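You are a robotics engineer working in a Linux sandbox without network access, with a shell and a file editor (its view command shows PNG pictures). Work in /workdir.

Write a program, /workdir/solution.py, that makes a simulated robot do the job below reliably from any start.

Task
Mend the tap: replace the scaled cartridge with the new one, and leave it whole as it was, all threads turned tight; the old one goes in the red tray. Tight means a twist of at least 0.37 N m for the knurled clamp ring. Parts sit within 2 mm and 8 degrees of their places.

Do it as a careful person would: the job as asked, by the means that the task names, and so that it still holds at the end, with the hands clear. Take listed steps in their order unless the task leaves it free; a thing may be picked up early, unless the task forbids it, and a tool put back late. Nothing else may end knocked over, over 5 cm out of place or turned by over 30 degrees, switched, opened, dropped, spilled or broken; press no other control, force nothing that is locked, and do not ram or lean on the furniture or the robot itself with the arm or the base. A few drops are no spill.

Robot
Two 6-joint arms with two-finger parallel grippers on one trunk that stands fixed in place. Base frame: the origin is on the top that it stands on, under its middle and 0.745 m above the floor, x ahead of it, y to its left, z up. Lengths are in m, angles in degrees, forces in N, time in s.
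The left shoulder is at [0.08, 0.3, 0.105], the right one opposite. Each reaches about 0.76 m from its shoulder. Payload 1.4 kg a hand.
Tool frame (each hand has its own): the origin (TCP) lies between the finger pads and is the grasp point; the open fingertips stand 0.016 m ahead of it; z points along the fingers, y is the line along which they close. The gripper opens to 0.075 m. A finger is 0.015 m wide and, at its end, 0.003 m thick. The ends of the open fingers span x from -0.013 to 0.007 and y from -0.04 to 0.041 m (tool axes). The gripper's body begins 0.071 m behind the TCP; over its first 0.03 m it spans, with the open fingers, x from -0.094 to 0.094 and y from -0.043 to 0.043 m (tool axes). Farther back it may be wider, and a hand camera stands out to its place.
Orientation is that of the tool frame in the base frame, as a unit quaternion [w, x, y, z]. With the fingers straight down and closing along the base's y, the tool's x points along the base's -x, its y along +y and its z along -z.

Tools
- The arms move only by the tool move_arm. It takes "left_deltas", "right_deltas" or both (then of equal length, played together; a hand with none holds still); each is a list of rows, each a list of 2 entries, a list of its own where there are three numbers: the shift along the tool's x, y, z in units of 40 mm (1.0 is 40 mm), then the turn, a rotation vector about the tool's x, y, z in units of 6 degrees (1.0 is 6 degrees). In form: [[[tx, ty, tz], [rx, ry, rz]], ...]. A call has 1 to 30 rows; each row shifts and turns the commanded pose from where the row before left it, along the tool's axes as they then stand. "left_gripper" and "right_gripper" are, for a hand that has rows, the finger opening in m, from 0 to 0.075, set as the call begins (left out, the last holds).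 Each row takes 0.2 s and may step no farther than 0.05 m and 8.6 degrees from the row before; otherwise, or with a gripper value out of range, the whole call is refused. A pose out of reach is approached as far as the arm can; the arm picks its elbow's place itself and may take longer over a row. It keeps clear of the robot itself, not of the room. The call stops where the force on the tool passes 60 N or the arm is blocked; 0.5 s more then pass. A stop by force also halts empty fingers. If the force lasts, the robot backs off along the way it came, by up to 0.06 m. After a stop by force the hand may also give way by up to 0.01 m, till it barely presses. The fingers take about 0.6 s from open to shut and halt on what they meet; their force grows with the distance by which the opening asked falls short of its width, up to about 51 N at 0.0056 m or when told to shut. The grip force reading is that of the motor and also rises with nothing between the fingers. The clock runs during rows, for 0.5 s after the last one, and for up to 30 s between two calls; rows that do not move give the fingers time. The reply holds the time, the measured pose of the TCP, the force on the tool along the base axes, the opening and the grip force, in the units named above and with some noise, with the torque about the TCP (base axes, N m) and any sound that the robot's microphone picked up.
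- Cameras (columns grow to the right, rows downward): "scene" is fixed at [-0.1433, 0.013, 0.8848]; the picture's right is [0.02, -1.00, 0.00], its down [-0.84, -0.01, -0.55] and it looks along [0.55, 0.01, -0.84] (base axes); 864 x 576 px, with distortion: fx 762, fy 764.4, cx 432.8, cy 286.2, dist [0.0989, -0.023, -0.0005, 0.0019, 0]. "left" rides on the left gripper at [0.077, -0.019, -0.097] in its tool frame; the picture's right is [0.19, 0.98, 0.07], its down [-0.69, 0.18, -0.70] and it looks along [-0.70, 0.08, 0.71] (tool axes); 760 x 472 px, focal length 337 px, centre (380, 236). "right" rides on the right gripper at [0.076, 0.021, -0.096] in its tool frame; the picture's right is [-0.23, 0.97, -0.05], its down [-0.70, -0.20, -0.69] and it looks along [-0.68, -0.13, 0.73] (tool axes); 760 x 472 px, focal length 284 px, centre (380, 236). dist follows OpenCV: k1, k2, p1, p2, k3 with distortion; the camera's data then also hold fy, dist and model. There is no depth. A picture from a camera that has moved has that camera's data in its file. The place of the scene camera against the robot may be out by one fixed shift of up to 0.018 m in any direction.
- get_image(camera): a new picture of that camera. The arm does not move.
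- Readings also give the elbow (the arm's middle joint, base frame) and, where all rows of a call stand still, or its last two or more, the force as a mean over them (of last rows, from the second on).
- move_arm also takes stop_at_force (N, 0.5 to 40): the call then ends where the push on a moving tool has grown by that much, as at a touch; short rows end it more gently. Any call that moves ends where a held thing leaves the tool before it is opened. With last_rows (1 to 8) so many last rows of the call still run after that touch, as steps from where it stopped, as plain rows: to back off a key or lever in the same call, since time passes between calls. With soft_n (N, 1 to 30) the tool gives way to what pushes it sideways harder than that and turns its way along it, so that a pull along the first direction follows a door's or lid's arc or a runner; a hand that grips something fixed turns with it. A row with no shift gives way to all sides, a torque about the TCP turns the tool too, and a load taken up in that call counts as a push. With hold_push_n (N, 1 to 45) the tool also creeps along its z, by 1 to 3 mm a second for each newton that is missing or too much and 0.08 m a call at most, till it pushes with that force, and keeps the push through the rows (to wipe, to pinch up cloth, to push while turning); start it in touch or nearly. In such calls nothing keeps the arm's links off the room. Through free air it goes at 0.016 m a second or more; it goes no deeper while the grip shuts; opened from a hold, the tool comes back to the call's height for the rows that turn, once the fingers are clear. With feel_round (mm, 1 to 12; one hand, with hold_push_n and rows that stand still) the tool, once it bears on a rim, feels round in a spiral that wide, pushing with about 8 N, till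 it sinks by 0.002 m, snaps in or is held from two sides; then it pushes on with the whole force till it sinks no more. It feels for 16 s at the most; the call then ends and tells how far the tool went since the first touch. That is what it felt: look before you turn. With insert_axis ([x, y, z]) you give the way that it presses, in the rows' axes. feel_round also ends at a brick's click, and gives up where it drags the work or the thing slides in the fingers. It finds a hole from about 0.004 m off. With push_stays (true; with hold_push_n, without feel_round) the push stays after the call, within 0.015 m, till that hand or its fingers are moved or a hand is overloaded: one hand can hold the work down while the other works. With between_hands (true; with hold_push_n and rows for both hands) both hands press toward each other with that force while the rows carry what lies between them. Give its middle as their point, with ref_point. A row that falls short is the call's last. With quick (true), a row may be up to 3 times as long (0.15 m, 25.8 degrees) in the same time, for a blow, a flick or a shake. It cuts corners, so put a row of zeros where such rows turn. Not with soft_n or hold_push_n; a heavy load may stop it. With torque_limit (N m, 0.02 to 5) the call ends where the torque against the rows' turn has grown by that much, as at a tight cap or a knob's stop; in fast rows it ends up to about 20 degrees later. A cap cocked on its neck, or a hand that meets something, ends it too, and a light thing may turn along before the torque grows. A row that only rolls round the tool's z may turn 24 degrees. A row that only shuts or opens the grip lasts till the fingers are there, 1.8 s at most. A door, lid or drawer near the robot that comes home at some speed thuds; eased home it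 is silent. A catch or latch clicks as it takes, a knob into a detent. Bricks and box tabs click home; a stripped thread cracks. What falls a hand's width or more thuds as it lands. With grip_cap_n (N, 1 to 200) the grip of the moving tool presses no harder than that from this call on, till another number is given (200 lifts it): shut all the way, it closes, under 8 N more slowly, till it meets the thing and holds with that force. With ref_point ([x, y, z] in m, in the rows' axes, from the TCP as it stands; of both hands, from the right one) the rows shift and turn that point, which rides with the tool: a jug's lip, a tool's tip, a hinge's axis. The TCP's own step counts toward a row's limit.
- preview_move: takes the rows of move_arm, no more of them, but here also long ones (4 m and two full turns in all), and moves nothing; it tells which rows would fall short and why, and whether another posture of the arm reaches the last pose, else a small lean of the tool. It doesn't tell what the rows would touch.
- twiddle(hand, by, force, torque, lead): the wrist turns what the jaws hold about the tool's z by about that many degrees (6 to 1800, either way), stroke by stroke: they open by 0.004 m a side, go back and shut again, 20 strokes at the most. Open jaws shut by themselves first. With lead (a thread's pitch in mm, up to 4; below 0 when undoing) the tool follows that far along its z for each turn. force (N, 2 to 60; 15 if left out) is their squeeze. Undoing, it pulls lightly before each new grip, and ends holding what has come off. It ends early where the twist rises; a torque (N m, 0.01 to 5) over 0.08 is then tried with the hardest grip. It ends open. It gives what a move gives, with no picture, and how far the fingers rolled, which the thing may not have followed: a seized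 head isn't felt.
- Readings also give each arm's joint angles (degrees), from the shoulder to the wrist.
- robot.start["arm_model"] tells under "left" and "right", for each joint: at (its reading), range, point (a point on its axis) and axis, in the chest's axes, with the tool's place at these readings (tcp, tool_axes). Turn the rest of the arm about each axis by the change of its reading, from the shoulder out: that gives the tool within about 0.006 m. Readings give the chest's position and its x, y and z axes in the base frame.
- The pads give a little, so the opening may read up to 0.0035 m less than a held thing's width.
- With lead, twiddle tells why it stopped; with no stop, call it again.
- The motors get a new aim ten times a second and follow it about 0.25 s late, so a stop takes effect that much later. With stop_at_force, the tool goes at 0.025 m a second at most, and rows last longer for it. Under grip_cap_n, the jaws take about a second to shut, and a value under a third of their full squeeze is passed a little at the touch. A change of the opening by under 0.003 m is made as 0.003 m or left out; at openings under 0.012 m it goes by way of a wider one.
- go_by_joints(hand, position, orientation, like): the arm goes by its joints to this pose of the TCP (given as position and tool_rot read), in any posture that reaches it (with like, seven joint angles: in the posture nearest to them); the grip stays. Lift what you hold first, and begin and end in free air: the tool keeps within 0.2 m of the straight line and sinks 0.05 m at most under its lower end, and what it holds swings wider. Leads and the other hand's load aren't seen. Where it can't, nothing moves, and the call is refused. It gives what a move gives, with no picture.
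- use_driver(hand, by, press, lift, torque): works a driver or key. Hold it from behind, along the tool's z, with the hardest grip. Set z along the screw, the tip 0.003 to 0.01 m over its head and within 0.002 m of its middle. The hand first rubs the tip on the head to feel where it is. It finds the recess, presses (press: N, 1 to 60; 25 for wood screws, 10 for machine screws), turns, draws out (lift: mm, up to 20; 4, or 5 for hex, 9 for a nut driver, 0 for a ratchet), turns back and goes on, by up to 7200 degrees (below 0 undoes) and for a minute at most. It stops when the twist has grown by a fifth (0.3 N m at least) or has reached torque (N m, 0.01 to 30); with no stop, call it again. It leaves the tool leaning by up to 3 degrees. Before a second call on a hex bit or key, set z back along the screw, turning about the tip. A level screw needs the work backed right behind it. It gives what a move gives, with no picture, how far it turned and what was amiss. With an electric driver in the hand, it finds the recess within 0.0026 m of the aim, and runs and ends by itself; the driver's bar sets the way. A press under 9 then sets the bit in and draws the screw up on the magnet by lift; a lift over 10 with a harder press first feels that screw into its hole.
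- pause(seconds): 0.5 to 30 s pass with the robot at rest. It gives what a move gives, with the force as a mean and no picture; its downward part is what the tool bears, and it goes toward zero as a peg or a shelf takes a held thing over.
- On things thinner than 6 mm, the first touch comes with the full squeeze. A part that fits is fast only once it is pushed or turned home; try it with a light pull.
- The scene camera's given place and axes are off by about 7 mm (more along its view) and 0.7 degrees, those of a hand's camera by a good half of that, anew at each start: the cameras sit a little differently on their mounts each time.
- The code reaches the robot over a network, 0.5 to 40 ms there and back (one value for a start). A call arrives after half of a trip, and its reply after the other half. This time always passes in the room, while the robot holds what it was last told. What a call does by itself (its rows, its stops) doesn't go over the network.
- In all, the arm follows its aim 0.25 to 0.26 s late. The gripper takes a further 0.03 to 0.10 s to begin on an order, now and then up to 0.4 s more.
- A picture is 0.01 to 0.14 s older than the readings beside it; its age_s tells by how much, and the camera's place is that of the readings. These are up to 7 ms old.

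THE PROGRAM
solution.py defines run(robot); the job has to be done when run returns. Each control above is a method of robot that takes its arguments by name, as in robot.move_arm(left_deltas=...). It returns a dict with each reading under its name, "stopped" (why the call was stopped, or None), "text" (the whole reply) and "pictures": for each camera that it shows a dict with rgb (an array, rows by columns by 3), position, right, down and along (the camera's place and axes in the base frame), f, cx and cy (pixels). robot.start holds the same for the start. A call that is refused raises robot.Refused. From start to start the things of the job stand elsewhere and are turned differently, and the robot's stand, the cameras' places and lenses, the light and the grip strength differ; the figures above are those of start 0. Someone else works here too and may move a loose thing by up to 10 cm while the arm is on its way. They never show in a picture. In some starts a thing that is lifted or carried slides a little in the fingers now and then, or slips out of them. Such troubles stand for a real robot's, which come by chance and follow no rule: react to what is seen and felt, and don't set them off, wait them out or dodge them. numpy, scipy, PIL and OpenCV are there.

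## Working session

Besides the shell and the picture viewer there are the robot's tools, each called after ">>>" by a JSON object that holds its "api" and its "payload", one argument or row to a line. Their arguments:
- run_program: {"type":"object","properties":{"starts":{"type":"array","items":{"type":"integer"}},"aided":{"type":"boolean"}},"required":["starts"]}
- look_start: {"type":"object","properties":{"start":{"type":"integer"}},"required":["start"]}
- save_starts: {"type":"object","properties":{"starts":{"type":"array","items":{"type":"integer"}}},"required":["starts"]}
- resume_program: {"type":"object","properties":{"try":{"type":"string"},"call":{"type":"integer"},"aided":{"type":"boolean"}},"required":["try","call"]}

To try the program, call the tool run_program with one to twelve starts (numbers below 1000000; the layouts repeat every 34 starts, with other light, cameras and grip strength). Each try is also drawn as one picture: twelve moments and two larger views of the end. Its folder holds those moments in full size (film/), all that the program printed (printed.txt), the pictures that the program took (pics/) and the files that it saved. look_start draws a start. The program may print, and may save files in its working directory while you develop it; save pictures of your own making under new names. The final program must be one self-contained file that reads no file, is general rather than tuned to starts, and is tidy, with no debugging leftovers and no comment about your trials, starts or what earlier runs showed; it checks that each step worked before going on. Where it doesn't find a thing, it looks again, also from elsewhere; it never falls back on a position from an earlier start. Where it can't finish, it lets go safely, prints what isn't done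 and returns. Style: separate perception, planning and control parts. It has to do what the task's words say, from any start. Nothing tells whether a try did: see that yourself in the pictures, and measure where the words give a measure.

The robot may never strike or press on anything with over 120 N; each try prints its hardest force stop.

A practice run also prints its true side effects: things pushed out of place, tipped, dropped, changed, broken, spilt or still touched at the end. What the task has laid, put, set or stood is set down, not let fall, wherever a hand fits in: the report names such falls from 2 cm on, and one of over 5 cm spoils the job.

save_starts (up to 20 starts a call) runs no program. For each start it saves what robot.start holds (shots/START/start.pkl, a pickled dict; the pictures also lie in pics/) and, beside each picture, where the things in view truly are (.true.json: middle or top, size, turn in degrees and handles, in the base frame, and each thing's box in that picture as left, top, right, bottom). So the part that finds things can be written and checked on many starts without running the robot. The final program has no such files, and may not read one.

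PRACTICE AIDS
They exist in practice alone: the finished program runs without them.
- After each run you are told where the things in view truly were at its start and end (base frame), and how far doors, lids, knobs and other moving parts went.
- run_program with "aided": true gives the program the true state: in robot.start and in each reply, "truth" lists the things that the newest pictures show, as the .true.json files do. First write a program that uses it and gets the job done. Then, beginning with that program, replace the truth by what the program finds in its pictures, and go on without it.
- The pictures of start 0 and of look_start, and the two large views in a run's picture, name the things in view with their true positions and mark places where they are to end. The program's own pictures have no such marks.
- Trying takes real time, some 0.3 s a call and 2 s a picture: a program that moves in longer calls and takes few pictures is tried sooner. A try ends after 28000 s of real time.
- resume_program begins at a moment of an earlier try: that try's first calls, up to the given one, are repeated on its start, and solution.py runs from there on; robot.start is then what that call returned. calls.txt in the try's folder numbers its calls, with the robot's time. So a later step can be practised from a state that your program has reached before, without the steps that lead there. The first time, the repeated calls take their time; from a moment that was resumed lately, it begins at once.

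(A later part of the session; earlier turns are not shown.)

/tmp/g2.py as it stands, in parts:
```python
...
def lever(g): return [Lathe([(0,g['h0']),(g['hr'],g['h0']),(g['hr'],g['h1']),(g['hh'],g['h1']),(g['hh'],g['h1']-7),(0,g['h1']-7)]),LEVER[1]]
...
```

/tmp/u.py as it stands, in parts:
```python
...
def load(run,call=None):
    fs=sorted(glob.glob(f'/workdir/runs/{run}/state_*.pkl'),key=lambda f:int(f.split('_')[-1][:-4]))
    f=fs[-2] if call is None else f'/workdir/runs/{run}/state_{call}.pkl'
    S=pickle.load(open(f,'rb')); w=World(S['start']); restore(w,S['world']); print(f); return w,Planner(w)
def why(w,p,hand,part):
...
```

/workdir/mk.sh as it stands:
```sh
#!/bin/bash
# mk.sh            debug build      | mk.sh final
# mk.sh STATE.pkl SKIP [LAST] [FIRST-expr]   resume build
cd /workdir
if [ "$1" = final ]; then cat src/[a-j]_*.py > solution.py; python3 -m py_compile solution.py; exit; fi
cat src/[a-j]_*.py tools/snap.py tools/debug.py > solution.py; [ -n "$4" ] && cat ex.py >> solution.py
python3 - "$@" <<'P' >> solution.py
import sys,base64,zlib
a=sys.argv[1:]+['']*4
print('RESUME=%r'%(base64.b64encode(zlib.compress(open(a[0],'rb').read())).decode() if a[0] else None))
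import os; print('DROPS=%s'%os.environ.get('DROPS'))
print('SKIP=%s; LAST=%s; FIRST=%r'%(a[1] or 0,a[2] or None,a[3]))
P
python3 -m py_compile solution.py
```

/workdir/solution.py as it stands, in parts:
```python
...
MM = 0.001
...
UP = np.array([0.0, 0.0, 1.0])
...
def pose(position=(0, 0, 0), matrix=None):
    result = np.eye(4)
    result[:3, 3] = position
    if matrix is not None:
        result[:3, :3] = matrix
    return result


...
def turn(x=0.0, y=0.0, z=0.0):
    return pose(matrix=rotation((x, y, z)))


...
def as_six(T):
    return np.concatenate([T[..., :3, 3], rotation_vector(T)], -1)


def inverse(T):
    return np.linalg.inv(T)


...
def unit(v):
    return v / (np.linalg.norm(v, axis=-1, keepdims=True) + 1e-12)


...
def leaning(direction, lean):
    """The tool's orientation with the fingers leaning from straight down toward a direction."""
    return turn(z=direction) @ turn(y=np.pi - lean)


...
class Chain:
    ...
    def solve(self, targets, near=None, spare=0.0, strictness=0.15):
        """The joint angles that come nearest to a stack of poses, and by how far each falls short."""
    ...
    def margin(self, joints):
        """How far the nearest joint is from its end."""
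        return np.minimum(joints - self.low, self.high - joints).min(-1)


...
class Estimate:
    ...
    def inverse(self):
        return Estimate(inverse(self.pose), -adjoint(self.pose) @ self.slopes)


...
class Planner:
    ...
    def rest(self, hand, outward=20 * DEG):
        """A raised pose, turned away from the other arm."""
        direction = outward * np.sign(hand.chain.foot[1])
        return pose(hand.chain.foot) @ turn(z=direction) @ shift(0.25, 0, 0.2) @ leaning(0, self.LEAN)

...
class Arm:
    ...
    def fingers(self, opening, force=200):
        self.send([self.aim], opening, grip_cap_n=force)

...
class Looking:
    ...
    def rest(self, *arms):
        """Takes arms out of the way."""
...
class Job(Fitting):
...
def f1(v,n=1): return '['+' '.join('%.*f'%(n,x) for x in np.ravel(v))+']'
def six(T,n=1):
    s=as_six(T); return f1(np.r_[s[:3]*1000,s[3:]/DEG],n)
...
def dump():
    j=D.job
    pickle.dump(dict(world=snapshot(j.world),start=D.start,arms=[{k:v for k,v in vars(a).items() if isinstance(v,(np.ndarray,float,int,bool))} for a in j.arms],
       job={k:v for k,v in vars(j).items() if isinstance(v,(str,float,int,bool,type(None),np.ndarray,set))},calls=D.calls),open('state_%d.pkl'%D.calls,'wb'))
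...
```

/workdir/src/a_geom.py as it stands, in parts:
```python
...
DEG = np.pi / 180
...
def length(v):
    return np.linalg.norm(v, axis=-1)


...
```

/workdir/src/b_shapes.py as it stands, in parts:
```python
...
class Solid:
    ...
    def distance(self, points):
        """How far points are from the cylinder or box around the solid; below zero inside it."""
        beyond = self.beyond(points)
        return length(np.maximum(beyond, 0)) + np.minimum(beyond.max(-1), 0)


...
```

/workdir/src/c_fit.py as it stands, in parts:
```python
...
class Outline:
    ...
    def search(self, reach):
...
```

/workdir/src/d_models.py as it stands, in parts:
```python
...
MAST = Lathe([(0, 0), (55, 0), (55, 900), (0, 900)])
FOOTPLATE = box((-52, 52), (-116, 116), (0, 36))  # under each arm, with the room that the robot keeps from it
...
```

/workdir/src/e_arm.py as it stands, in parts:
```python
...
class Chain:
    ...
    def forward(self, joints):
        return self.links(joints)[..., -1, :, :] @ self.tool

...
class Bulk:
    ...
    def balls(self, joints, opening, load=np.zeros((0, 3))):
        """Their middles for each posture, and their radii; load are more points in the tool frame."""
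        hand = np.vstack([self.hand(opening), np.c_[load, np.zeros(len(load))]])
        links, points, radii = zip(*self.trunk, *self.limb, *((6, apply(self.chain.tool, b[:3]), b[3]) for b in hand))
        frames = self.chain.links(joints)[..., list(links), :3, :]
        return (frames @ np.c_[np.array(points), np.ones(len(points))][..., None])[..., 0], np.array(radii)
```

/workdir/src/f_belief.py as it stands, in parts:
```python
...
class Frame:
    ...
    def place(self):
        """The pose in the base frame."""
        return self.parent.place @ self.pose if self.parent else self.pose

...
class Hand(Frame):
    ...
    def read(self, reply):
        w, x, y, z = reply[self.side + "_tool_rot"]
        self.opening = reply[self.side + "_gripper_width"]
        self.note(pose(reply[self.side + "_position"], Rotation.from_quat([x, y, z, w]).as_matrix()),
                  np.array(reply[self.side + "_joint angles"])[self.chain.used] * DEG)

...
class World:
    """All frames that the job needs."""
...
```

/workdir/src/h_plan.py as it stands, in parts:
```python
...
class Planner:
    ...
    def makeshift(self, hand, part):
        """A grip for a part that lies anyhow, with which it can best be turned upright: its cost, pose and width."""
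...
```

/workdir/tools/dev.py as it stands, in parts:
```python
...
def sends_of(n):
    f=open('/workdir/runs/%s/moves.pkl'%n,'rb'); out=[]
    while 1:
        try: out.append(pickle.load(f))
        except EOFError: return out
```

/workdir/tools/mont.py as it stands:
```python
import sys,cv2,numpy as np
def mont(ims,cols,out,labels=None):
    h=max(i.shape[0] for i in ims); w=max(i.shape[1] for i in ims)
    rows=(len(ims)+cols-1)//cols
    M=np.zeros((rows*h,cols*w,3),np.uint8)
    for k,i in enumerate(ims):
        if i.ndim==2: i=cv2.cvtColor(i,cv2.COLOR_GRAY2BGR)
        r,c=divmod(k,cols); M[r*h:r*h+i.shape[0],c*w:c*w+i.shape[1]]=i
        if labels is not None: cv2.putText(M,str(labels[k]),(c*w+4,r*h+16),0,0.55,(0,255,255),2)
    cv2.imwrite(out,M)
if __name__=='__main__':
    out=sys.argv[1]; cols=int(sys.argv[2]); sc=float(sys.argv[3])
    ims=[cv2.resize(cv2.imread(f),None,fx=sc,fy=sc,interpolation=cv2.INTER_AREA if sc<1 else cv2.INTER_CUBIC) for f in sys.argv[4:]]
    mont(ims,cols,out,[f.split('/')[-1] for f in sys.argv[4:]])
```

```bash
cd /workdir && head -62 runs/044_start237/say.txt | cut -c1-260; cat /tmp/u.py; cat tools/dev.py; ls runs/044_start237
```

```text
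 336     0 >attempt ex _
 337   625   . go_b l 0  [301.7 385.8 202.8] w74.8 g0 F [-1 -1 -2] Tz-0.01  
 338   626   . go_b r 0  [302.2 -386.1 200.0] w74.5 g0 F [1 -1 0] Tz0.02  
 338   626   >recover _
 338   626     >get_clear
 338   626     >rest right left
 338   626     >seek lever _ 0.25
 338   626       >rest right left
 339   626       see s tap True 0.55/0.55 n981 d[-1.3 1.7 -0.3 0.0 -0.0 0.3]  err[-7 -0 0 -1]
 339   626       see s grey tray True 0.94/0.94 n270 d[0.0 0.1 0.1 -0.0 -0.0 0.0]  err[-5 2 -1 0]
 339   626       see s red tray True 0.69/0.69 n199 d[-0.1 -0.4 -0.2 -0.0 -0.0 0.0]  err[-6 -3 -1 -0]
 339   626       see s old cartridge True 0.36/0.36 n379 d[0.8 2.9 1.1 0.1 -0.1 0.2]  err[-7 -3 -0 -1]
 339   626       see s leaflet True 0.59/0.59 n626 d[-0.1 -0.4 0.7 0.0 0.0 0.1] 
 339   626       search scene lever 0.40 [105 221 -9 104 40 119]
 339   626       see s lever True 0.48/0.51 n267 d[-8.2 -6.5 0.6 0.9 -1.9 3.8]  err[19 -26 -6 62]
 339   626       >inspect lever
 339   626         >rest right
 339   626         !! TROUBLE Unreachable no reachable pose to look from
 339   626       >rest right left
 339   626       >rest right left
 340   641       . move r 16 {'right_gripper': 0.075} [162.1 91.1 208.6] w74.5 g0 F [-1 -3 -2] Tz-0.02  
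 341   641       see r tap True 0.57/0.57 n935 d[2.2 5.5 2.1 0.5 -0.1 0.5]  err[-6 0 0 -1]
 341   641       see r grey tray True 0.87/0.87 n300 d[-0.9 -0.8 -0.9 0.1 0.1 -0.2]  err[-5 2 -1 0]
 341   641       see r red tray None  n0 d[0.0 0.0 0.0 0.0 -0.0 0.0]  err[-6 -3 -1 -0]
 341   641       see r old cartridge None  n0 d[0.0 0.0 0.0 0.0 -0.0 -0.0]  err[-7 -2 -0 -0]
 341   641       see r leaflet None  n0 d[0.0 -0.0 0.0 -0.0 -0.0 -0.0] 
 341   641       search right lever 0.48 [102 220 14 96 47 107]
 341   641       see r lever True 0.59/0.59 n174 d[0.0 1.2 -1.1 5.6 -0.3 8.7]  err[13 -29 28 54]
 341   641       >inspect lever
 341   641         >rest right
 342   659           . move r 16 {'right_gripper': 0.075} [303.1 -389.2 205.0] w74.5 g0 F [2 0 2] Tz-0.02  
 343   663         . move l 16 {'left_gripper': 0.075} [138.6 229.8 106.1] w74.8 g0 F [-2 1 -1] Tz0.02  
 344   663         see l tap True 0.64/0.66 n361 d[0.2 3.0 0.6 0.2 0.0 0.5]  err[-6 0 0 -1]
 344   663         see l grey tray True 0.89/0.89 n133 d[0.5 0.3 0.1 0.0 -0.0 0.0]  err[-5 2 -1 0]
 344   663         see l red tray True 0.80/0.83 n50 d[0.3 0.8 -0.7 0.0 -0.1 0.1]  err[-6 -3 -1 0]
 344   663         see l old cartridge None  n0 d[0.0 -0.0 0.0 -0.0 0.0 -0.0]  err[-7 -3 -1 -0]
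 344   663         see l leaflet True 0.74/0.46 n160 d[1.4 -0.0 0.8 0.1 0.0 -0.2] 
 344   663         search left lever 0.50 [102 219 17 125 23 121]
 344   663         see l lever True 0.54/0.55 n224 d[0.8 -0.2 -0.1 -0.2 -0.4 -5.7]  err[14 -28 31 68]
 345   673         . move l 18 {'left_gripper': 0.075} [143.8 256.6 77.8] w74.8 g0 F [1 -1 1] Tz0.03  
 346   673         see l tap True 0.54/0.54 n262 d[0.7 0.9 -0.1 0.0 -0.1 0.1]  err[-5 -0 0 -0]
 346   673         see l grey tray True 0.83/0.83 n149 d[1.0 0.9 -0.4 0.1 0.1 0.3]  err[-5 3 -1 0]
 346   673         see l red tray None  n0 d[0.0 -0.0 0.0 0.0 -0.0 0.0]  err[-6 -3 -1 0]
 346   673         see l old cartridge None  n0 d[0.0 -0.0 0.0 -0.0 -0.0 -0.0]  err[-7 -3 -1 -0]
 346   673         see l leaflet None  n0 d[-0.0 0.0 -0.0 0.0 -0.0 -0.0] 
 346   673         search left lever 0.42 [102 219 16 -128 -19 -125]
 346   673         see l lever True 0.52/0.51 n199 d[-0.0 -0.0 0.0 -0.1 0.0 -0.2]  err[14 -29 29 81]
 346   673 >attempt push_on lever
 346   673   >push_on lever
 346   673     >put_on lever
 346   673       >fetch lever
 346   673         >pick_up lever _ choose_grip
 346   673           >rest right
 346   673           >rest right
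 346   673           >rest right left
 347   680             . move l 7 {'left_gripper': 0.075} [303.5 386.4 202.5] w74.8 g0 F [-1 -3 -2] Tz0.06  
 347   680           >rest right
 347   680           >grasp left lever grip_anyhow
 348   687             . move l 26 {'left_gripper': 0.075} [120.5 186.4 67.5] w74.8 g0 F [-1 -0 1] Tz0.03  
 349   687             see l lever True 0.54/0.54 n280 d[0.6 2.1 2.5 0.3 0.9 1.1]  err[14 -29 29 83]
 350   688             . move l 3 {'left_gripper': 0.062} [118.6 190.8 57.0] w61.8 g0 F [1 0 1] Tz-0.06  
 351   689             . go_b l 0  [118.6 190.8 56.9] w61.8 g0 F [-0 -0 -0] Tz-0.02  
exec(open('/workdir/tools/dev.py').read())
def load(run,call=None):
    fs=sorted(glob.glob(f'/workdir/runs/{run}/state_*.pkl'),key=lambda f:int(f.split('_')[-1][:-4]))
    f=fs[-2] if call is None else f'/workdir/runs/{run}/state_{call}.pkl'
    S=pickle.load(open(f,'rb')); w=World(S['start']); restore(w,S['world']); print(f); return w,Planner(w)
def why(w,p,hand,part):
    for (grips,width,_),depth in itertools.product(part.model.makeshift,np.array([8,5,2,0,-4])*MM):
        tools=part.place@grips@shift(z=depth)
        corners = np.array([(x, y, 14, 1 / MM) for x in (-4, 7) for y in np.array([-1, 1]) * (width / MM / 2 + 13)])
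        above = (tools @ corners.T * MM)[:, 2].min(1) - w.floor(part.middle)
        ok=(tools[:, 2, 2] < -0.7) & (tools[:, 2, 0] < 0.55); ok2=ok& (above > 3.5 * MM)
        t=tools[ok2]
        if not len(t): print(' ',width,depth,ok.sum(),0); continue
        q,s=hand.readings_for(t); m=np.minimum(hand.chain.margin(q),(q[:,2]-hand.chain.low[2])/3-3*DEG); r=(s<.3*MM)&(m>2*DEG)
        if not r.any(): print(' ',width,depth,ok.sum(),len(t),0); continue
        c=p.clearance(hand,q[r],min(width+.02,OPEN),[part]); c2=p.clearance(hand,q[r],min(width+.01,OPEN),[part])
        c3={o.name[:4]:round(p.clearance(hand,q[r],min(width+.02,OPEN),[part,o]).max()*1000,1) for o in w.things}
        lk=np.isfinite(p.cost(hand,lookout(t[r]),OPEN,[part]))
        print(' ',width,depth,ok.sum(),len(t),r.sum(),'clear %.1f narrow %.1f'%(c.max()*1000,c2.max()*1000),'look',lk.sum(),'both',(lk&(c>.002)).sum(),{k:float(v) for k,v in c3.items() if v>c.max()*1000+.1})
if __name__=='__main__':
  for n,pn in (('031_start42','old'),('031_start44','new'),('031_start45','lever')):
    w,p=load(n); part=getattr(w,pn); print(six(part.place),'tilt',tilt(part.place)/DEG,part.place[:3,2])
    for h in w.hands: print(h.side); why(w,p,h,part)
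import sys,pickle,glob,json,os,time
sys.path.insert(0,'/workdir/tools')
for _f in sorted(glob.glob('/workdir/src/[a-y]_*.py')): exec(compile(open(_f).read(),_f,'exec'))
from mont import mont
np.set_printoptions(precision=2,suppress=True,linewidth=170)
def overlay(pic,solids,sc=3,pad=25,roi=None,flip=True,size=None):
    o=Outline(pic,solids)
    if roi is None:
        px=o.pixels if len(o.pixels) else np.array([[0,0],[pic.width,pic.height]])
        x0,y0=np.maximum(px.min(0)-pad,0).astype(int); x1,y1=np.minimum(px.max(0)+pad,[pic.width,pic.height]).astype(int)
    else: x0,y0,x1,y1=roi
    if size: sc=size/max(x1-x0,y1-y0)
    im=cv2.resize(pic.rgb[y0:y1,x0:x1,::-1].astype(np.uint8),None,fx=sc,fy=sc,interpolation=cv2.INTER_CUBIC)
    for p,r in zip(o.pixels,o.rim):
        q=((p-[x0,y0]+0.5)*sc-0.5)*16
        cv2.circle(im,(int(q[0]),int(q[1])),14,(0,255,0) if r else (255,0,255),-1,cv2.LINE_AA,4)
    return np.ascontiguousarray(im[::-1,::-1]) if flip else im
def q2T(p,q): return pose(p,Rotation.from_quat([q[1],q[2],q[3],q[0]]).as_matrix())
def loadlog(run):
    """list of dicts: cam, pic, reading(last)"""
    L=pickle.load(open(sorted(glob.glob(f'/workdir/runs/{run}/log.pkl')+glob.glob(f'/workdir/runs/{run}_*/log.pkl'))[0],'rb')); out=[]; last=None
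    for tag,r in L:
        if 'left_position' in r: last=r
        for c,p in r.get('pictures',{}).items():
            out.append(dict(tag=tag,cam=c,pic=Picture(p),read=last,truth=r.get('truth'),
                tool=q2T(last[c+'_position'],last[c+'_tool_rot']) if c!='scene' else None))
    return out,L
def mm(T):
    s=as_six(T); return np.r_[s[:3]*1000,s[3:]/DEG]
def bundle(items,g0,gs,rounds=((10,6),(6,3),(3,2),(2,),(2,)),verbose=True,minsup=0.0):
    """items: list of (scene(g,l), local spread). g0 dict name->value, gs dict/number sigma (same units)."""
    names=list(g0); g=np.array([g0[n] for n in names],float); gi=g.copy()
    sg=np.array([gs.get(n,gs.get('*')) if isinstance(gs,dict) else gs for n in names],float)
    loc=[None]*len(items); D=lambda v:dict(zip(names,v))
    for reaches in rounds:
        H=np.diag(1/sg**2); b=-(g-gi)/sg**2; sups=[]
        for i,(sc,sp) in enumerate(items):
            f=Fit(lambda l:sc(D(g),l),np.diag(np.square(sp)),reaches,loc[i]); loc[i]=f.numbers; sups.append(f.support)
            if f.support<minsup: continue
            outs=[Outline(p,s) for p,s in sc(D(g),f.numbers)]; J=[]
            n=len(f.numbers)
            for k in range(n+len(g)):
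                d=np.zeros(n+len(g)); d[k]=1e-5 if k<n else 0.01
                v=sc(D(g+d[n:]),f.numbers+d[:n])
                J.append(np.concatenate([o.offsets(x[1]) for o,x in zip(outs,v)])/d[k])
            J=np.array(J).T; J[np.abs(J)>1e5]=0
            r=reaches[-1]
            for o in outs: o.search(r)
            found,score,w=(np.concatenate([getattr(o,a) for o in outs]) for a in ('found','score','weight'))
            s=max(0.45*r,0.6); m=score*np.exp(-0.5*(found/s)**2); sh=m/(m.sum(1,keepdims=True)+0.2); t=w/(5*(0.7*s)**2)
            A=J.T@(J*(t*sh.sum(1))[:,None]); c=J.T@(t*(sh*found).sum(1))
            A[:n,:n]+=f.prior; c[:n]-=f.prior@f.numbers
            K=np.linalg.solve(A[:n,:n],A[:n,n:]).T
            H+=A[n:,n:]-K@A[:n,n:]; b+=c[n:]-K@c[:n]
        g=g+np.linalg.solve(H,b); sd=np.sqrt(np.diag(np.linalg.inv(H)))
    if verbose: print(' '.join(f'{n}={v:.2f}({s:.2f})' for n,v,s in zip(names,g,sd))); print('support',np.array(sups))
    return D(g),loc
def views(run):
    L=pickle.load(open(glob.glob(f'/workdir/runs/{run}*/log.pkl')[0],'rb')); V=[];last=None
    for t,r in L:
        if 'left_position' in r: last=r
        if 'cam_from_tap' in r:
            c,p=list(r['pictures'].items())[0]
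            V.append(dict(tag=t,cam=c,pic=Picture(p),T=r['cam_from_tap'],mount=r['mount'],w=last[c+'_gripper_width'],truth=r.get('truth')))
    return V
def frozen(f,g0):
    """same edge counts whatever g is"""
    ref=f(g0)
    def h(g):
        out=[]
        for s,r in zip(f(g),ref):
            if s is r: out.append(s)
            elif isinstance(s,Lathe): s.counts=r.counts; out.append(s)
            else: out.append(Loft(s.sections/MM,s.frame,s.colour,s.weight,r.counts))
        return out
    return h
def item(v,f,g0,sp=(1.5,0.5),T=None):
    hs=[(s,v['mount']) for s in hand_solids(v['w'])]; f=frozen(f,g0); T=v['T'] if T is None else T
    return (lambda g,l:[(v['pic'],[(s,T@nudge(l)) for s in f(g)]+hs)],[sp[0]*MM]*3+[sp[1]*DEG]*3)

def truth(s):
    T={}
    for c in ('scene','left','right'):
        for t in json.load(open(f'/workdir/shots/{s}/pics/000_{c}.true.json'))['things']:
            if 'centre' in t: T[t['name']]=t
    return T
OFFS={'spare basin mixer':32,'new cartridge':1.7,'scaled cartridge':1.7,'mixer lever':33.4,'mixer leaflet':-22.5}
def true_pose(t): return shift(*t['centre'][:2],t['foot_top_z'][0])@turn(z=t['yaw']*DEG)@shift(y=OFFS.get(t['name'],0)*MM)
def start(s): return pickle.load(open(f'/workdir/shots/{s}/start.pkl','rb'))
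exec(open('/workdir/tools/snap.py').read())
def stream(path):
    out=[]
    with open(path,'rb') as f:
        while True:
            try: out.append(pickle.load(f))
            except (EOFError,pickle.UnpicklingError): return out
class Run:
    def __init__(s,name):
        L=stream(f'/workdir/runs/{name}/looks.pkl'); s.start=L[0]; s.looks={l['call']:l for l in L[1:]}; s.w=World(s.start); s.name=name
    def data(s,call):
        l=s.looks[call]; return dict(l['pic'],rgb=cv2.imdecode(l['pic']['png'],1))
    def view(s,call):
        l=s.looks[call]; restore(s.w,l['state']); return View(s.w,l['cam'],s.data(call))
    def show(s,call,follow=(),size=520,things=None,hand=True,roi=None,raw=False):
        v=s.view(call); w=s.w
        for n in follow: v.follow(getattr(w,n))
        fb=inverse(v.camera.place); th=[getattr(w,n) for n in things] if things else [t for t in w.things if w.known(t)]
        so=[(x,fb@t.place) for t in th for x in t.model.solids]
        if roi is None and things:
            px=Outline(v.picture,so).pixels
            if len(px): c=(px.min(0)+px.max(0))/2; h=(px.max(0)-px.min(0)).max()/2+30; roi=[int(x) for x in (*np.maximum(c-h,0),*np.minimum(c+h,[v.picture.width,v.picture.height]))]
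        if hand and v.camera.parent: so+=[(x,fb@v.camera.parent.place) for x in hand_solids(v.camera.parent.opening,1.0)]
        if roi is None: roi=(0,0,v.picture.width,v.picture.height)
        if raw: so=[(so[0][0],shift(z=-1))]
        return overlay(v.picture,so,roi=roi,size=size,flip=v.camera.parent is not None)
def moves_of(name,skip=('plug',)):
    r=Run(name); last={}
    for c,l in r.looks.items():
        for t in l['truth'] or []:
            if 'centre' in t and not any(k in t['name'] for k in skip):
                p=np.array(t['centre']); n=t['name']
                if n in last and length(p-last[n][1])>0.004 and p[2]<0.06 and last[n][1][2]<0.06 or (n in last and 'leaflet' in n and length(p-last[n][1])>0.004): print(name,last[n][0],'->',c,n,np.round((p-last[n][1])*1000))
                last[n]=(c,p)
def sends_of(n):
    f=open('/workdir/runs/%s/moves.pkl'%n,'rb'); out=[]
    while 1:
        try: out.append(pickle.load(f))
        except EOFError: return out
calls.txt
film
film.png
looks.pkl
moves.pkl
pics
printed.txt
say.txt
solution.py
state_336.pkl
state_338.pkl
state_346.pkl
state_352.pkl
state_353.pkl
state_359.pkl
state_360.pkl
state_366.pkl
state_367.pkl
state_373.pkl
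state_374.pkl
state_380.pkl
state_381.pkl
state_387.pkl
state_388.pkl
state_394.pkl
state_395.pkl
state_402.pkl
```

```bash
cd /workdir && export OMP_NUM_THREADS=1 OPENBLAS_NUM_THREADS=1; cat > /tmp/v.py <<'E'
__name__='x'
exec(open('/tmp/u.py').read())
w,p=load('044_start237',346)
h=w.left
for s in sends_of('044_start237'):
    if s['call'] in range(347,362) and s['side']=='left':
        q=s['aims'][-1]
        m,r=h.balls(q-h.offsets,0.062); trunk,wrist=len(h.bulk.trunk),h.bulk.first_of_hand-2
        d=length(m[:trunk,None]-m[None,wrist:])-r[:trunk,None]-r[wrist:]
        m2,r2=h.balls(s['q']-h.offsets,0.062); d2=length(m2[:trunk,None]-m2[None,wrist:])-r[:trunk,None]-r[wrist:]
        print(s['call'],s['by'][-4:],f1(q/DEG),f1(s['q']/DEG),'self %.1f'%(d.min()*1000),np.unravel_index(d.argmin(),d.shape),'got %.1f'%(d2.min()*1000),f1(h.chain.forward(q)[:3,3]*1000),f1(h.chain.forward(s['q'])[:3,3]*1000))
print(h.chain.low/DEG,h.chain.high/DEG,h.offsets/DEG,h.chain.foot)
print(six(w.lever.place),w.lever.place)
for h in w.hands: print(h.side); why(w,p,h,w.lever); c=p.makeshift(h,w.lever); print(c[0],c[2],six(w.lever.place@c[1]) if c[2] else '')
E
python3 /tmp/v.py; grep -n "HUB_GRIPS" -B12 -A25 src/d_models.py | sed -n 1,110p
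```

```text
/workdir/runs/044_start237/state_346.pkl
347 ['rest', 'travel', 'move', 'follow'] [-20.3 -12.8 98.6 70.1 89.3 -0.1] [-19.9 -12.8 98.6 70.4 89.5 0.0] self 91.6 (np.int64(5), np.int64(4)) got 90.7 [304.2 388.1 203.2] [303.5 386.4 202.5]
348 ['grasp', 'travel', 'move', 'follow'] [74.5 -6.2 128.9 84.0 84.9 -96.9] [74.9 -6.4 128.6 84.3 84.9 -96.6] self 38.7 (np.int64(2), np.int64(12)) got 39.2 [121.2 187.0 65.8] [120.5 186.4 67.5]
352 ['grasp', 'slide', 'move', 'follow'] [76.7 -5.5 135.0 78.0 84.9 -94.2] [75.3 -6.1 131.2 81.9 84.9 -95.9] self 27.2 (np.int64(2), np.int64(12)) got 33.6 [113.9 197.5 40.9] [118.6 190.8 56.9]
353 ['rise', 'toward', 'move', 'follow'] [75.2 -8.7 126.1 87.7 85.0 -95.8] [75.0 -8.3 126.2 87.5 85.1 -95.8] self 39.1 (np.int64(2), np.int64(14)) got 39.2 [120.3 185.6 84.2] [120.9 185.9 82.9]
354 ['rest', 'travel', 'move', 'follow'] [-20.4 -13.0 98.4 70.5 89.9 0.1] [-20.6 -13.0 98.5 70.8 89.8 -0.2] self 90.9 (np.int64(5), np.int64(4)) got 89.8 [302.1 389.5 204.5] [300.7 389.8 203.8]
355 ['grasp', 'travel', 'move', 'follow'] [82.5 -5.2 129.4 83.3 87.9 -89.7] [82.5 -6.1 129.2 83.8 87.6 -89.6] self 37.8 (np.int64(2), np.int64(12)) got 36.8 [113.2 185.4 65.5] [112.3 185.7 68.4]
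359 ['grasp', 'slide', 'move', 'follow'] [83.2 -5.7 135.9 76.9 88.3 -88.6] [82.7 -6.2 132.1 81.0 87.8 -89.2] self 24.8 (np.int64(2), np.int64(10)) got 30.9 [111.7 197.2 40.8] [111.7 191.1 56.9]
360 ['rise', 'toward', 'move', 'follow'] [82.9 -8.9 126.5 87.7 87.9 -89.0] [82.6 -8.3 126.7 87.5 87.9 -89.4] self 36.0 (np.int64(2), np.int64(14)) got 36.1 [112.6 185.8 87.3] [113.2 185.9 85.3]
361 ['rest', 'travel', 'move', 'follow'] [-20.2 -13.5 98.9 71.0 89.9 0.3] [-19.9 -13.3 98.6 71.1 89.8 -0.1] self 88.5 (np.int64(5), np.int64(4)) got 88.6 [298.5 386.9 203.5] [299.5 386.4 204.1]
[-148.  -88.    2.  -88.    2. -118.] [173. 118. 175.  88. 178. 118.] [ 0.17 -0.12  0.1   1.79  0.55 -0.08] [0.06 0.3  0.  ]
[101.9 218.8 16.4 -127.7 -18.8 -125.3] [[ 0.01  0.15  0.99  0.1 ]
 [ 0.15 -0.98  0.15  0.22]
 [ 0.99  0.14 -0.03  0.02]
 [ 0.    0.    0.    1.  ]]
left
  0.0178 0.008 0 0
  0.0178 0.005 0 0
  0.0178 0.002 0 0
  0.0178 0.0 0 0
  0.0178 -0.004 0 0
  0.004900000000000001 0.008 17 11 9 clear -64.5 narrow -64.5 look 0 both 0 {}
  0.004900000000000001 0.005 17 17 10 clear -65.0 narrow -65.0 look 0 both 0 {}
  0.004900000000000001 0.002 17 17 10 clear -64.9 narrow -64.9 look 0 both 0 {}
  0.004900000000000001 0.0 17 17 10 clear -64.5 narrow -64.5 look 0 both 0 {}
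  0.004900000000000001 -0.004 17 17 10 clear -65.2 narrow -63.1 look 0 both 0 {}
  0.0178 0.008 0 0
  0.0178 0.005 0 0
  0.0178 0.002 0 0
  0.0178 0.0 0 0
  0.0178 -0.004 0 0
  0.004900000000000001 0.008 0 0
  0.004900000000000001 0.005 0 0
  0.004900000000000001 0.002 0 0
  0.004900000000000001 0.0 0 0
  0.004900000000000001 -0.004 0 0
  0.037 0.008 78 31 22 clear -19.1 narrow -9.9 look 1 both 0 {}
  0.037 0.005 78 48 31 clear -20.0 narrow -10.8 look 1 both 0 {}
  0.037 0.002 78 55 37 clear -6.9 narrow -7.5 look 4 both 0 {}
  0.037 0.0 78 65 43 clear -5.2 narrow -6.4 look 5 both 0 {}
  0.037 -0.004 78 74 46 clear -1.7 narrow -4.0 look 4 both 0 {}
54.30783882391115 0.037 [110.4 212.5 30.4 -151.9 -12.6 13.0]
right
  0.0178 0.008 0 0
  0.0178 0.005 0 0
  0.0178 0.002 0 0
  0.0178 0.0 0 0
  0.0178 -0.004 0 0
  0.004900000000000001 0.008 17 11 0
  0.004900000000000001 0.005 17 17 2 clear -37.1 narrow -34.9 look 0 both 0 {}
  0.004900000000000001 0.002 17 17 2 clear -36.7 narrow -34.4 look 0 both 0 {}
  0.004900000000000001 0.0 17 17 2 clear -36.3 narrow -34.0 look 0 both 0 {}
  0.004900000000000001 -0.004 17 17 2 clear -35.1 narrow -32.9 look 0 both 0 {}
  0.0178 0.008 0 0
  0.0178 0.005 0 0
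  0.0178 0.002 0 0
  0.0178 0.0 0 0
  0.0178 -0.004 0 0
  0.004900000000000001 0.008 0 0
  0.004900000000000001 0.005 0 0
  0.004900000000000001 0.002 0 0
  0.004900000000000001 0.0 0 0
  0.004900000000000001 -0.004 0 0
  0.037 0.008 78 31 14 clear -31.2 narrow -31.2 look 0 both 0 {}
  0.037 0.005 78 48 19 clear -29.2 narrow -29.2 look 0 both 0 {}
  0.037 0.002 78 55 24 clear -13.2 narrow -13.2 look 0 both 0 {}
  0.037 0.0 78 65 31 clear -14.4 narrow -14.4 look 0 both 0 {}
  0.037 -0.004 78 74 31 clear -16.4 narrow -16.4 look 0 both 0 {}
inf None 
136-    return Part(name, solids, [(colour, 20, (0, 0, 25))], 360,
137-                seat=86, travel=34.1, lift=34.1, tips=55.5, width=8.3, push=(20, 40), square=True,
138-                directions=[flat + askew for flat in range(0, 360, 90) for askew in (0, -15, 15)],
139-                lies=[(25, 0), (68, 0), (90, 0), (112, 0)], makeshift=[grips_at(shift(z=22 * MM), 36)], righting=22,
140-                hooks=[(13, 4, 141), (27, 8, 137), (42, 11, 136), (58, 13, 134), (75, 14, 133)])
141-
142-
143-PLATE_TOP = 20.4 * MM
144-THREAD_LENGTH, THREAD_LEAD = 4.5 * MM, 1.5 * MM / (2 * np.pi)
145-HANDLE = shift(0, -52 * MM, 24.9 * MM) @ turn(x=-8.8 * DEG)
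146-HANDLE_GRIPS = [grips_at(HANDLE @ turn(y=side * 90 * DEG), width, (90, 270), range(-6, 46, 6))
147-                for side, width in enumerate((17.8, 4.9, 17.8, 4.9))]
148:HUB_GRIPS = grips_at(shift(z=7 * MM), 37, [side + askew for side in (0, 180) for askew in range(-36, 37, 12)],
149-                     range(-126, -53, 6), cost=30.0)
150-ANY_TILT = [(angle, 0) for angle in range(30, 181, 30)]
151-
152-TAP = Model("tap", [box((-65, 65), (-55, 55), (-0.5, 20.4), colour="blue", spacing=2.5),
153-                    Lathe([(0, 20.4), (30.8, 20.4), (30.8, 22), (28.1, 25), (28.1, 104), (0, 104)]),
154-                    Lathe([(18.35, 104), (21.1, 104), (21.1, 120.1), (18.35, 120.1)]).smooth_at(0),
155-                    rod((0, -20, 57.6), (0, -106, 79.1), 10.2),
156-                    rod((0, -106, 79.1), (0, -118.5, 77.6), 10.2),
157-                    rod((0, -106, 79), (0, -106.1, 56), 9, weight=0)], [("blue", 60, (0, 0, 15))], 360)
158-GREY_TRAY = Tray("grey tray", "blue", 100, 120, 12)
159-RED_TRAY = Tray("red tray", "red", 65, 65, 28)
160-LEAFLET = Leaflet()
161-OLD_CARTRIDGE = cartridge("old cartridge", None)
162-NEW_CARTRIDGE = cartridge("new cartridge", "blue")
163-RING = Part("clamp ring",
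164-            [Lathe([(21.3, 0), (24.9, 0), (24.9, 16.4), (12.6, 16.4), (12.6, 11.2), (21.3, 11.2)]).smooth_at(5)],
165-            [("brass", 25, (0, 0, 10)), (None, 25, (0, 0, 10))], 0,
166-            seat=110, travel=12.3, lift=44, tips=6.5, width=49, push=(4, 4),
167-            lies=ANY_TILT, makeshift=[grips_at(shift(z=8 * MM), 49)], righting=42,
168-            hooks=[(20, 7, 133), (40, 12, 138)])
169-DOME = Part("dome",
170-            [Lathe([(26, 0), (28.05, 0), (28.05, 23.3), (25.2, 28.3), (19, 31.5), (13.2, 33), (13.2, 31), (26, 24)])
171-             .smooth_at(7)],
172-            [(None, 28, (0, 0, 18))], 0,
173-            seat=104, travel=23.4, lift=50, tips=8.5, width=55.4, push=(20, 20), crown=(31.5, 34),
174-            lies=ANY_TILT, makeshift=[grips_at(shift(z=13 * MM), 55.4)], righting=42,
175-            hooks=[(20, 7, 139), (39, 14, 137)])
176-LEVER = Part("lever",
177-             [Lathe([(0, 0), (19.07, 0), (19.07, 23.4), (0, 23.4)]),
178-              Loft([(17, -8.9, 8.9, 17, 21.9), (85.8, -8.9, 8.9, 27.7, 32.5)], turn(x=90 * DEG)),
179-              Lathe([(0, 23.4), (8.8, 23.4), (8.8, 32.7), (5.3, 34.7), (0, 34.7)], colour="red")],
180-             [(None, 30, (0, -20, 18)), ("red", 9, (0, 0, 30))], 360,
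181-             seat=140.5, travel=13.4, lift=13.4, tips=8.5, width=37, push=(20, 20), crown=(23.4, 25),
182-             directions=(70, 80, 90, 100, 110),
183-             lies=[(20, 0), (-18, 0), (-36, 0), (2, 180), (-18, 180), (-36, 180),
184-                   (0, 35), (0, -35), (7, 90), (7, -90), (-36, 90), (-36, -90), (8, 138), (8, -138)],
185:             makeshift=[*HANDLE_GRIPS, HUB_GRIPS], righting=40, roll_axis=(0, 1, 0))
```

```bash
cd /workdir && grep -n "MAST\|FOOTPLATE" src/*.py | head; cat src/[a-j]_*.py > solution.py; cat >> solution.py <<'E'

import pickle
def run(robot):
    j=Job(robot); w=j.world; j.rest(j.right,j.left); rng=np.random.default_rng(1); out=[]
    def selfd(h,q,o):
        m,r=h.bulk.balls(q,o); t,wr=len(h.bulk.trunk),h.bulk.first_of_hand-2
        return (length(m[...,:t,None,:]-m[...,None,wr:,:])-r[:t,None]-r[wr:]).min((-1,-2))
    for o in (0.062,0.0):
      for arm in j.arms:
        arm.fingers(o); h=arm.hand; n=0
        while n<(150 if arm is j.left else 70):
            a=rng.uniform(-130,80)*DEG if arm is j.left else rng.uniform(-120,0)*DEG
            p=w.left.chain.foot+np.array([np.cos(a),np.sin(a),0])*rng.uniform(.03,.12)+UP*rng.uniform(.015,.08)
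            T=pose(p)@leaning(rng.uniform(0,6.28),rng.uniform(-30,45)*DEG)@turn(x=rng.uniform(-35,35)*DEG)
            away=unit(unit((p-w.left.chain.foot)*[1,1,0])+UP*.4)
            Ts=np.array([pose(away*d)@T for d in np.linspace(.08,0,21)])
            q,s=h.chain.solve(Ts)
            if s.max()>.3*MM or h.chain.margin(q).min()<2*DEG: continue
            if arm is j.left and not (selfd(h,q[0],o)>35*MM and selfd(h,q[-1],o)<15*MM): continue
            way=np.vstack([np.linspace(arm.aim,q[0],10)[:-1],q]); poses=h.chain.forward(way)
            rows=[[(st[:3]/0.04).tolist(),(st[3:]/(6*DEG)).tolist()] for st in as_six(inverse(poses[:-1])@poses[1:])]
            try: r=robot.preview_move(**{arm.side+'_deltas':rows})
            except robot.Refused as e: print(e); return
            out.append((arm.side,o,way,r['text'])); n+=1
    pickle.dump((out,dict(robot.start),w.left.joints,w.right.joints),open('prev.pkl','wb'))
    for x in out[:3]+out[-2:]: print(x[3][:400])
E
```

```text
src/d_models.py:12:MAST = Lathe([(0, 0), (55, 0), (55, 900), (0, 900)])
src/d_models.py:13:FOOTPLATE = box((-52, 52), (-116, 116), (0, 36))  # under each arm, with the room that the robot keeps from it
src/g_eyes.py:134:                         *(FOOTPLATE.distance(grid - hand.chain.foot) > 0.5 * size for hand in self.world.hands)], 0)
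src/h_plan.py:56:        gaps = MAST.distance(points)
src/h_plan.py:58:            gaps = np.minimum(gaps, FOOTPLATE.distance(points - hand.chain.foot))
```

>>> {"api": "run_program", "payload": {
  "starts": [237],
  "aided": true
}}

```text
start 237: the program ran to its end; ended at 30 s after 446 calls; force stops 0; side effects: none; picture: runs/045_start237/film.png
truly, at the start (base frame, m): spare basin mixer middle [0.258, 0.122, 0.056], turned -95.0 degrees; new cartridge middle [0.406, 0.259, 0.034], turned -29.0 degrees; dome cover middle [0.29, 0.119, 0.116], turned -95.0 degrees; mixer lever middle [0.257, 0.122, 0.153], turned -95.0 degrees; lever plug middle [0.29, 0.119, 0.163], turned -95.0 degrees; red tray top [0.224, -0.128, 0.0], turned -129.0 degrees; orange t-shirt middle [0.381, -0.247, 0.018], its own corners (two of the hem, then the upper outer ends) [[0.434, -0.261, -0.001], [0.374, -0.249, -0.003], [0.395, -0.179, -0.003], [0.34, -0.363, -0.003]], the middle of its top edge [0.323, -0.245, -0.002], 22% lying open; grey spares tray middle [0.48, 0.276, 0.002], turned -109.0 degrees; red tray middle [0.224, -0.128, 0.01], turned -129.0 degrees; mixer leaflet middle [0.629, 0.038, 0.128], turned -130.0 degrees
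truly, at the end (base frame, m): spare basin mixer middle [0.258, 0.122, 0.056], turned -95.0 degrees; new cartridge middle [0.406, 0.259, 0.034], turned -29.0 degrees; dome cover middle [0.29, 0.119, 0.116], turned -95.0 degrees; mixer lever middle [0.257, 0.122, 0.153], turned -95.0 degrees; lever plug middle [0.29, 0.119, 0.163], turned -95.0 degrees; red tray top [0.224, -0.128, 0.0], turned -129.0 degrees; orange t-shirt middle [0.381, -0.247, 0.018], its own corners (two of the hem, then the upper outer ends) [[0.434, -0.261, -0.001], [0.374, -0.249, -0.003], [0.395, -0.179, -0.003], [0.34, -0.363, -0.003]], the middle of its top edge [0.323, -0.245, -0.002], 22% lying open; grey spares tray middle [0.48, 0.276, 0.002], turned -109.0 degrees; red tray middle [0.224, -0.128, 0.01], turned -129.0 degrees
left hand would fall short: row 25, 26, 27, 28, 29 (row 25: the arm would meet the robot's body; short by 0.003 m and 0.0 degrees; no clear posture reaches the last pose from here; it does with the tool turned by [5.0, 14.0, 1.0] degrees about the base axes)
left hand would fall short: row 22, 23, 24, 25, 26, 27, 28, 29 (row 22: the arm would meet the robot's body; short by 0.007 m and 0.0 degrees; no clear posture reaches the last pose from here)
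left hand would fall short: row 25, 26, 27, 28, 29 (row 25: the arm would meet the robot's body; short by 0.004 m and 0.0 degrees; no clear posture reaches the last pose from here)
right hand would fall short: row 15, 16, 17, 18, 19, 20, 21, 22, 23, 24, 25, 26, 27, 28, 29 (row 15: the arm would meet the other arm; short by 0.007 m and 0.0 degrees; no clear posture reaches the last pose from here)
right hand would fall short: row 15, 16, 17, 18, 19, 20, 21, 22, 23, 24, 25, 26, 27, 28, 29 (row 15: the arm would meet the other arm; short by 0.006 m and 0.0 degrees; no clear posture reaches the last pose from here)
```

```bash
cd /workdir && export OMP_NUM_THREADS=1 OPENBLAS_NUM_THREADS=1; ./mk.sh; cat > /tmp/v2.py <<'E'
import re,collections
exec(open('/workdir/tools/dev.py').read())
out,st,ql,qr=pickle.load(open('runs/045_start237/prev.pkl','rb'))
w=World(st); w.left.joints=ql; w.right.joints=qr; p=Planner(w)
G=collections.defaultdict(list)
for side,o,way,t in out:
    m=re.search(r'\(row (\d+): ([^;]*);',t)
    h=getattr(w,side); oth=w.left if side=='right' else w.right
    k=int(m.group(1)) if m else 30
    if k<11: G[(side,'early',m.group(2))].append([0]*6); continue
    q=(way[k-1]+way[min(k,29)])/2
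    mm_,r=h.balls(q,o); t_,wr=len(h.bulk.trunk),h.bulk.first_of_hand-2
    d=length(mm_[:t_,None]-mm_[None,wr:])-r[:t_,None]-r[wr:]
    fp=FOOTPLATE.distance(mm_[t_:]-w.left.chain.foot)-r[t_:]
    ma=MAST.distance(mm_[t_:])-r[t_:]
    m2,r2=oth.balls(); d2=length(mm_[t_:,None]-m2[None])-r[t_:,None]-r2
    G[(side,m.group(2) if m else 'ok')].append([d.min()*1000,fp.min()*1000,ma.min()*1000,d2.min()*1000,np.unravel_index(d.argmin(),d.shape)[0],fp.argmin()])
for k,v in G.items():
    v=np.array(v); print(k,len(v))
    if 'early' not in k: print(np.percentile(v[:,:4],[0,10,50,90,100],axis=0).T)
E
python3 /tmp/v2.py; sed -n 1,135p src/d_models.py
```

```text
('left', "the arm would meet the robot's body") 251
[[-13.41   2.16   9.3   29.87  47.3 ]
 [-16.7   -0.22  22.48  44.71  84.56]
 [-66.37  28.84 127.82 193.24 248.45]
 [241.78 320.9  409.85 479.11 534.72]]
('left', 'ok') 26
[[ -6.62  -0.84   9.62  13.8   14.43]
 [-17.48   2.3   22.44  50.7   66.01]
 [ 44.26 107.77 155.02 195.82 233.34]
 [335.61 379.87 438.92 483.79 509.88]]
('left', 'early', "the arm would meet the robot's body") 23
('right', 'the arm would meet the other arm') 41
[[178.12 209.33 253.67 275.54 282.35]
 [ -2.51   6.81  24.97  53.78  78.48]
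 [-71.44 -46.17  -7.39  17.63  31.25]
 [-15.33  -0.87   8.29  22.9   37.11]]
('right', 'early', "the arm would meet the robot's body") 12
('right', "the arm would meet the robot's body") 60
[[205.16 231.35 250.06 261.43 271.48]
 [-19.68  -3.22   7.64  26.38  28.18]
 [-94.3  -75.16 -29.44  28.79  53.41]
 [  2.19  13.2   37.63  68.54  75.01]]
('right', 'ok') 21
[[228.07 246.6  259.09 266.38 275.23]
 [ -3.2    1.97  22.15  32.41  37.93]
 [-64.6  -21.62  18.89  62.04  72.13]
 [ 10.59  13.19  32.48  49.48  61.64]]
('right', 'early', 'the arm would meet the other arm') 6


# ======================================================================================
# Models of the hand and of the things (mm); a thing's origin is the middle of its underside
# ======================================================================================

FINGER = [(-40, -53.0, 7.1, 2.45, 18.7), (-13.1, -28.7, 7.1, 0.85, 7.5),
          (0.5, -16.6, 7.1, 0.05, 5.05), (13.95, -3.8, 6.95, -0.05, 2.8)]
FINGER_ROOT = [(-75, -60, 14, 2, 36), (-40, -54, 8, 2, 20)]
FINGERTIP = shift(1.6 * MM, 0, 14 * MM)
OPEN = 75 * MM
MAST = Lathe([(0, 0), (55, 0), (55, 900), (0, 900)])
FOOTPLATE = box((-52, 52), (-116, 116), (0, 36))  # under each arm, with the room that the robot keeps from it


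def hand_solids(opening, weight=0.0):
    """The fingers and the gripper's body in the tool frame."""
    half = opening / MM / 2
    counts = [14] * 4 + [10] * 4 + [8] * 4 + [0] * 4 + [3] * 4
    margin = 0.0 if weight else 0.7
    solids = [box((-45, 30), (-70, 70), (-110, -66), weight=0)]
    for side in (-1, 1):
        def sections(table):
            return [(z + margin, x0 - margin, x1 + margin, *sorted((side * (half + y0), side * (half + y1 + margin))))
                    for z, x0, x1, y0, y1 in table]
        solids += [Loft(sections(FINGER), colour="dark", weight=weight, counts=counts),
                   Loft(sections(FINGER_ROOT), weight=0)]
    return solids


class Model:
    """What a thing looks like.

    A clue is a patch that gives it away: a colour (None for many edges), a radius and a middle. The thing looks
    the same after a turn by period (degrees; 0 if it is round). bulk is what it fills, and roughness tells how
    far off its solids may be.
    """

    def __init__(self, name, solids, clues, period, bulk=None, roughness=1.0):
        self.name, self.solids, self.bulk = name, solids, bulk or solids
        self.clues = [(colour, radius * MM, np.array(middle) * MM) for colour, radius, middle in clues]
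        _, self.size, self.middle = self.clues[0]
        self.period, self.roughness = period * DEG, roughness
        self.hull = np.vstack([apply(solid.frame, solid.hull()) for solid in solids])

    def attitudes(self):
        """The orientations in which it is searched for."""
        return [turn(z=angle) for angle in np.arange(0, self.period, 7.5 * DEG)]

    def lowest(self, place):
        return apply(place, self.hull)[:, 2].min()


class Tray(Model):
    FLOOR = 4 * MM

    def __init__(self, name, colour, x, y, height):
        outside = Loft([(0, 3 - x, x - 3, 3 - y, y - 3), (height, -x, x, -y, y)], colour=colour, spacing=3.5)
        walls = [box(*spans, (0, height)) for side in (-1, 1)
                 for spans in ((sorted((side * x, side * (x - 5))), (-y, y)),
                               ((-x, x), sorted((side * y, side * (y - 5)))))]
        super().__init__(name, [outside], [(colour, (x + y) / 2, (0, 0, height / 2))], 90 if x == y else 180,
                         walls, roughness=7.0)
        self.half = np.array([x, y]) * MM


class Leaflet(Model):
    def __init__(self):
        sheet = shift(y=-74 * MM) @ turn(x=-30 * DEG)
        frames = ((-210, 210), (0, 297)), ((-201, 0), (7, 136)), ((0, 201), (136, 265)), ((-101, 101), (7, 265))
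        super().__init__("leaflet", [Panel(x, z, sheet) for x, z in frames], [(None, 120, (0, 0, 128))], 360,
                         [box((-220, 220), (-8, 30), (0, 305), frame=sheet)], roughness=3.0)

    def attitudes(self):
        """It is put up to be read, so it faces the robot."""
        return [attitude for attitude in super().attitudes() if attitude[0, 1] > 0.4]


class Part(Model):
    """A part of the tap.

    In the tap it sits at the height seat. It comes free when it has risen by travel, and is above everything
    when it has risen by lift. It is gripped with the fingertips at the height tips, where it is so wide, and with
    the hand turned by one of directions (degrees). push gives a firm and the hardest force to seat it with
    while it is held. A part that snaps into place has a crown: the height and the width at which to press on it.

    After a fall it may lie in one of lies (degrees about x and y), and is then taken by one of its makeshift
    grips. Tilted by up to righting (degrees), it comes upright by itself. It may also hang on the stem in one of
    hooks: a tilt, and how far aside and how high its middle is.
    """

    def __init__(self, *looks, seat, travel, lift, tips, width, push, lies, makeshift, righting, crown=None,
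                 directions=range(0, 360, 10), square=False, roll_axis=None, hooks=()):
        super().__init__(*looks)
        self.seat, self.travel, self.lift, self.tips, self.width = np.array([seat, travel, lift, tips, width]) * MM
        self.push, self.crown, self.directions, self.square = push, crown, np.array(directions) * DEG, square
        self.lies, self.makeshift, self.righting, self.roll_axis = lies, makeshift, righting * DEG, roll_axis
        self.hooks = hooks

    def attitudes(self):
        result = []
        for pitch, roll in [(0, 0), *self.lies]:
            lie = turn(x=pitch * DEG) @ turn(y=roll * DEG)
            count = 30 if self.period else 1 + round(17 * np.sin(tilt(lie)))
            result += [turn(z=2 * np.pi * k / count) @ lie for k in range(count)]
        return result

    def perches(self, angle):
        """Poses in which it may hang on the tap, on its way in or hooked over the stem, and their slack in mm."""
        result = [(shift(z=self.seat + rise) @ turn(z=angle), 1 + 2 * (rise / self.travel) ** 2)
                  for rise in np.arange(0, self.travel + 5 * MM, 5 * MM)]
        for side, (lean, aside, height) in itertools.product(range(0, 360, 30), self.hooks):
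            result.append((turn(z=side * DEG) @ shift(aside * MM, 0, height * MM) @ turn(y=lean * DEG)
                           @ turn(z=angle - side * DEG) @ pose(-self.middle), 3))
        return result

    def squared(self, direction):
        """The direction of a grip once the fingers have turned the part to lie flat against them."""
        return direction - self.square * wrap(direction, np.pi / 2)

    def grip(self, direction, lean):
        """The tool's pose in the part's frame."""
        return turn(z=direction) @ shift(0.5 * MM, 0, self.tips) @ leaning(0, lean) @ inverse(FINGERTIP)


def grips_at(frame, width, directions=range(0, 360, 12), leans=range(-180, 180, 6), cost=0.0):
    """Tool poses with the fingertips at the origin of a frame, how wide the thing is there, and what they cost."""
    leaned = np.array([leaning(0, lean * DEG) @ inverse(FINGERTIP) for lean in leans])
    return np.vstack([frame @ turn(z=direction * DEG) @ leaned for direction in directions]), width * MM, cost


def cartridge(name, colour):
    solids = [Lathe([(0, 0), (17.6, 0), (17.6, 36.1), (12, 36.1), (12, 47.3), (0, 47.9)], colour=colour),
              box((-4.55, 4.55), (-4.55, 4.55), (47.9, 67.6), spacing=1.0),
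              box((-3.3, 3.3), (-21.1, -17.2), (22.5, 34), colour=colour, spacing=1.0)]
```

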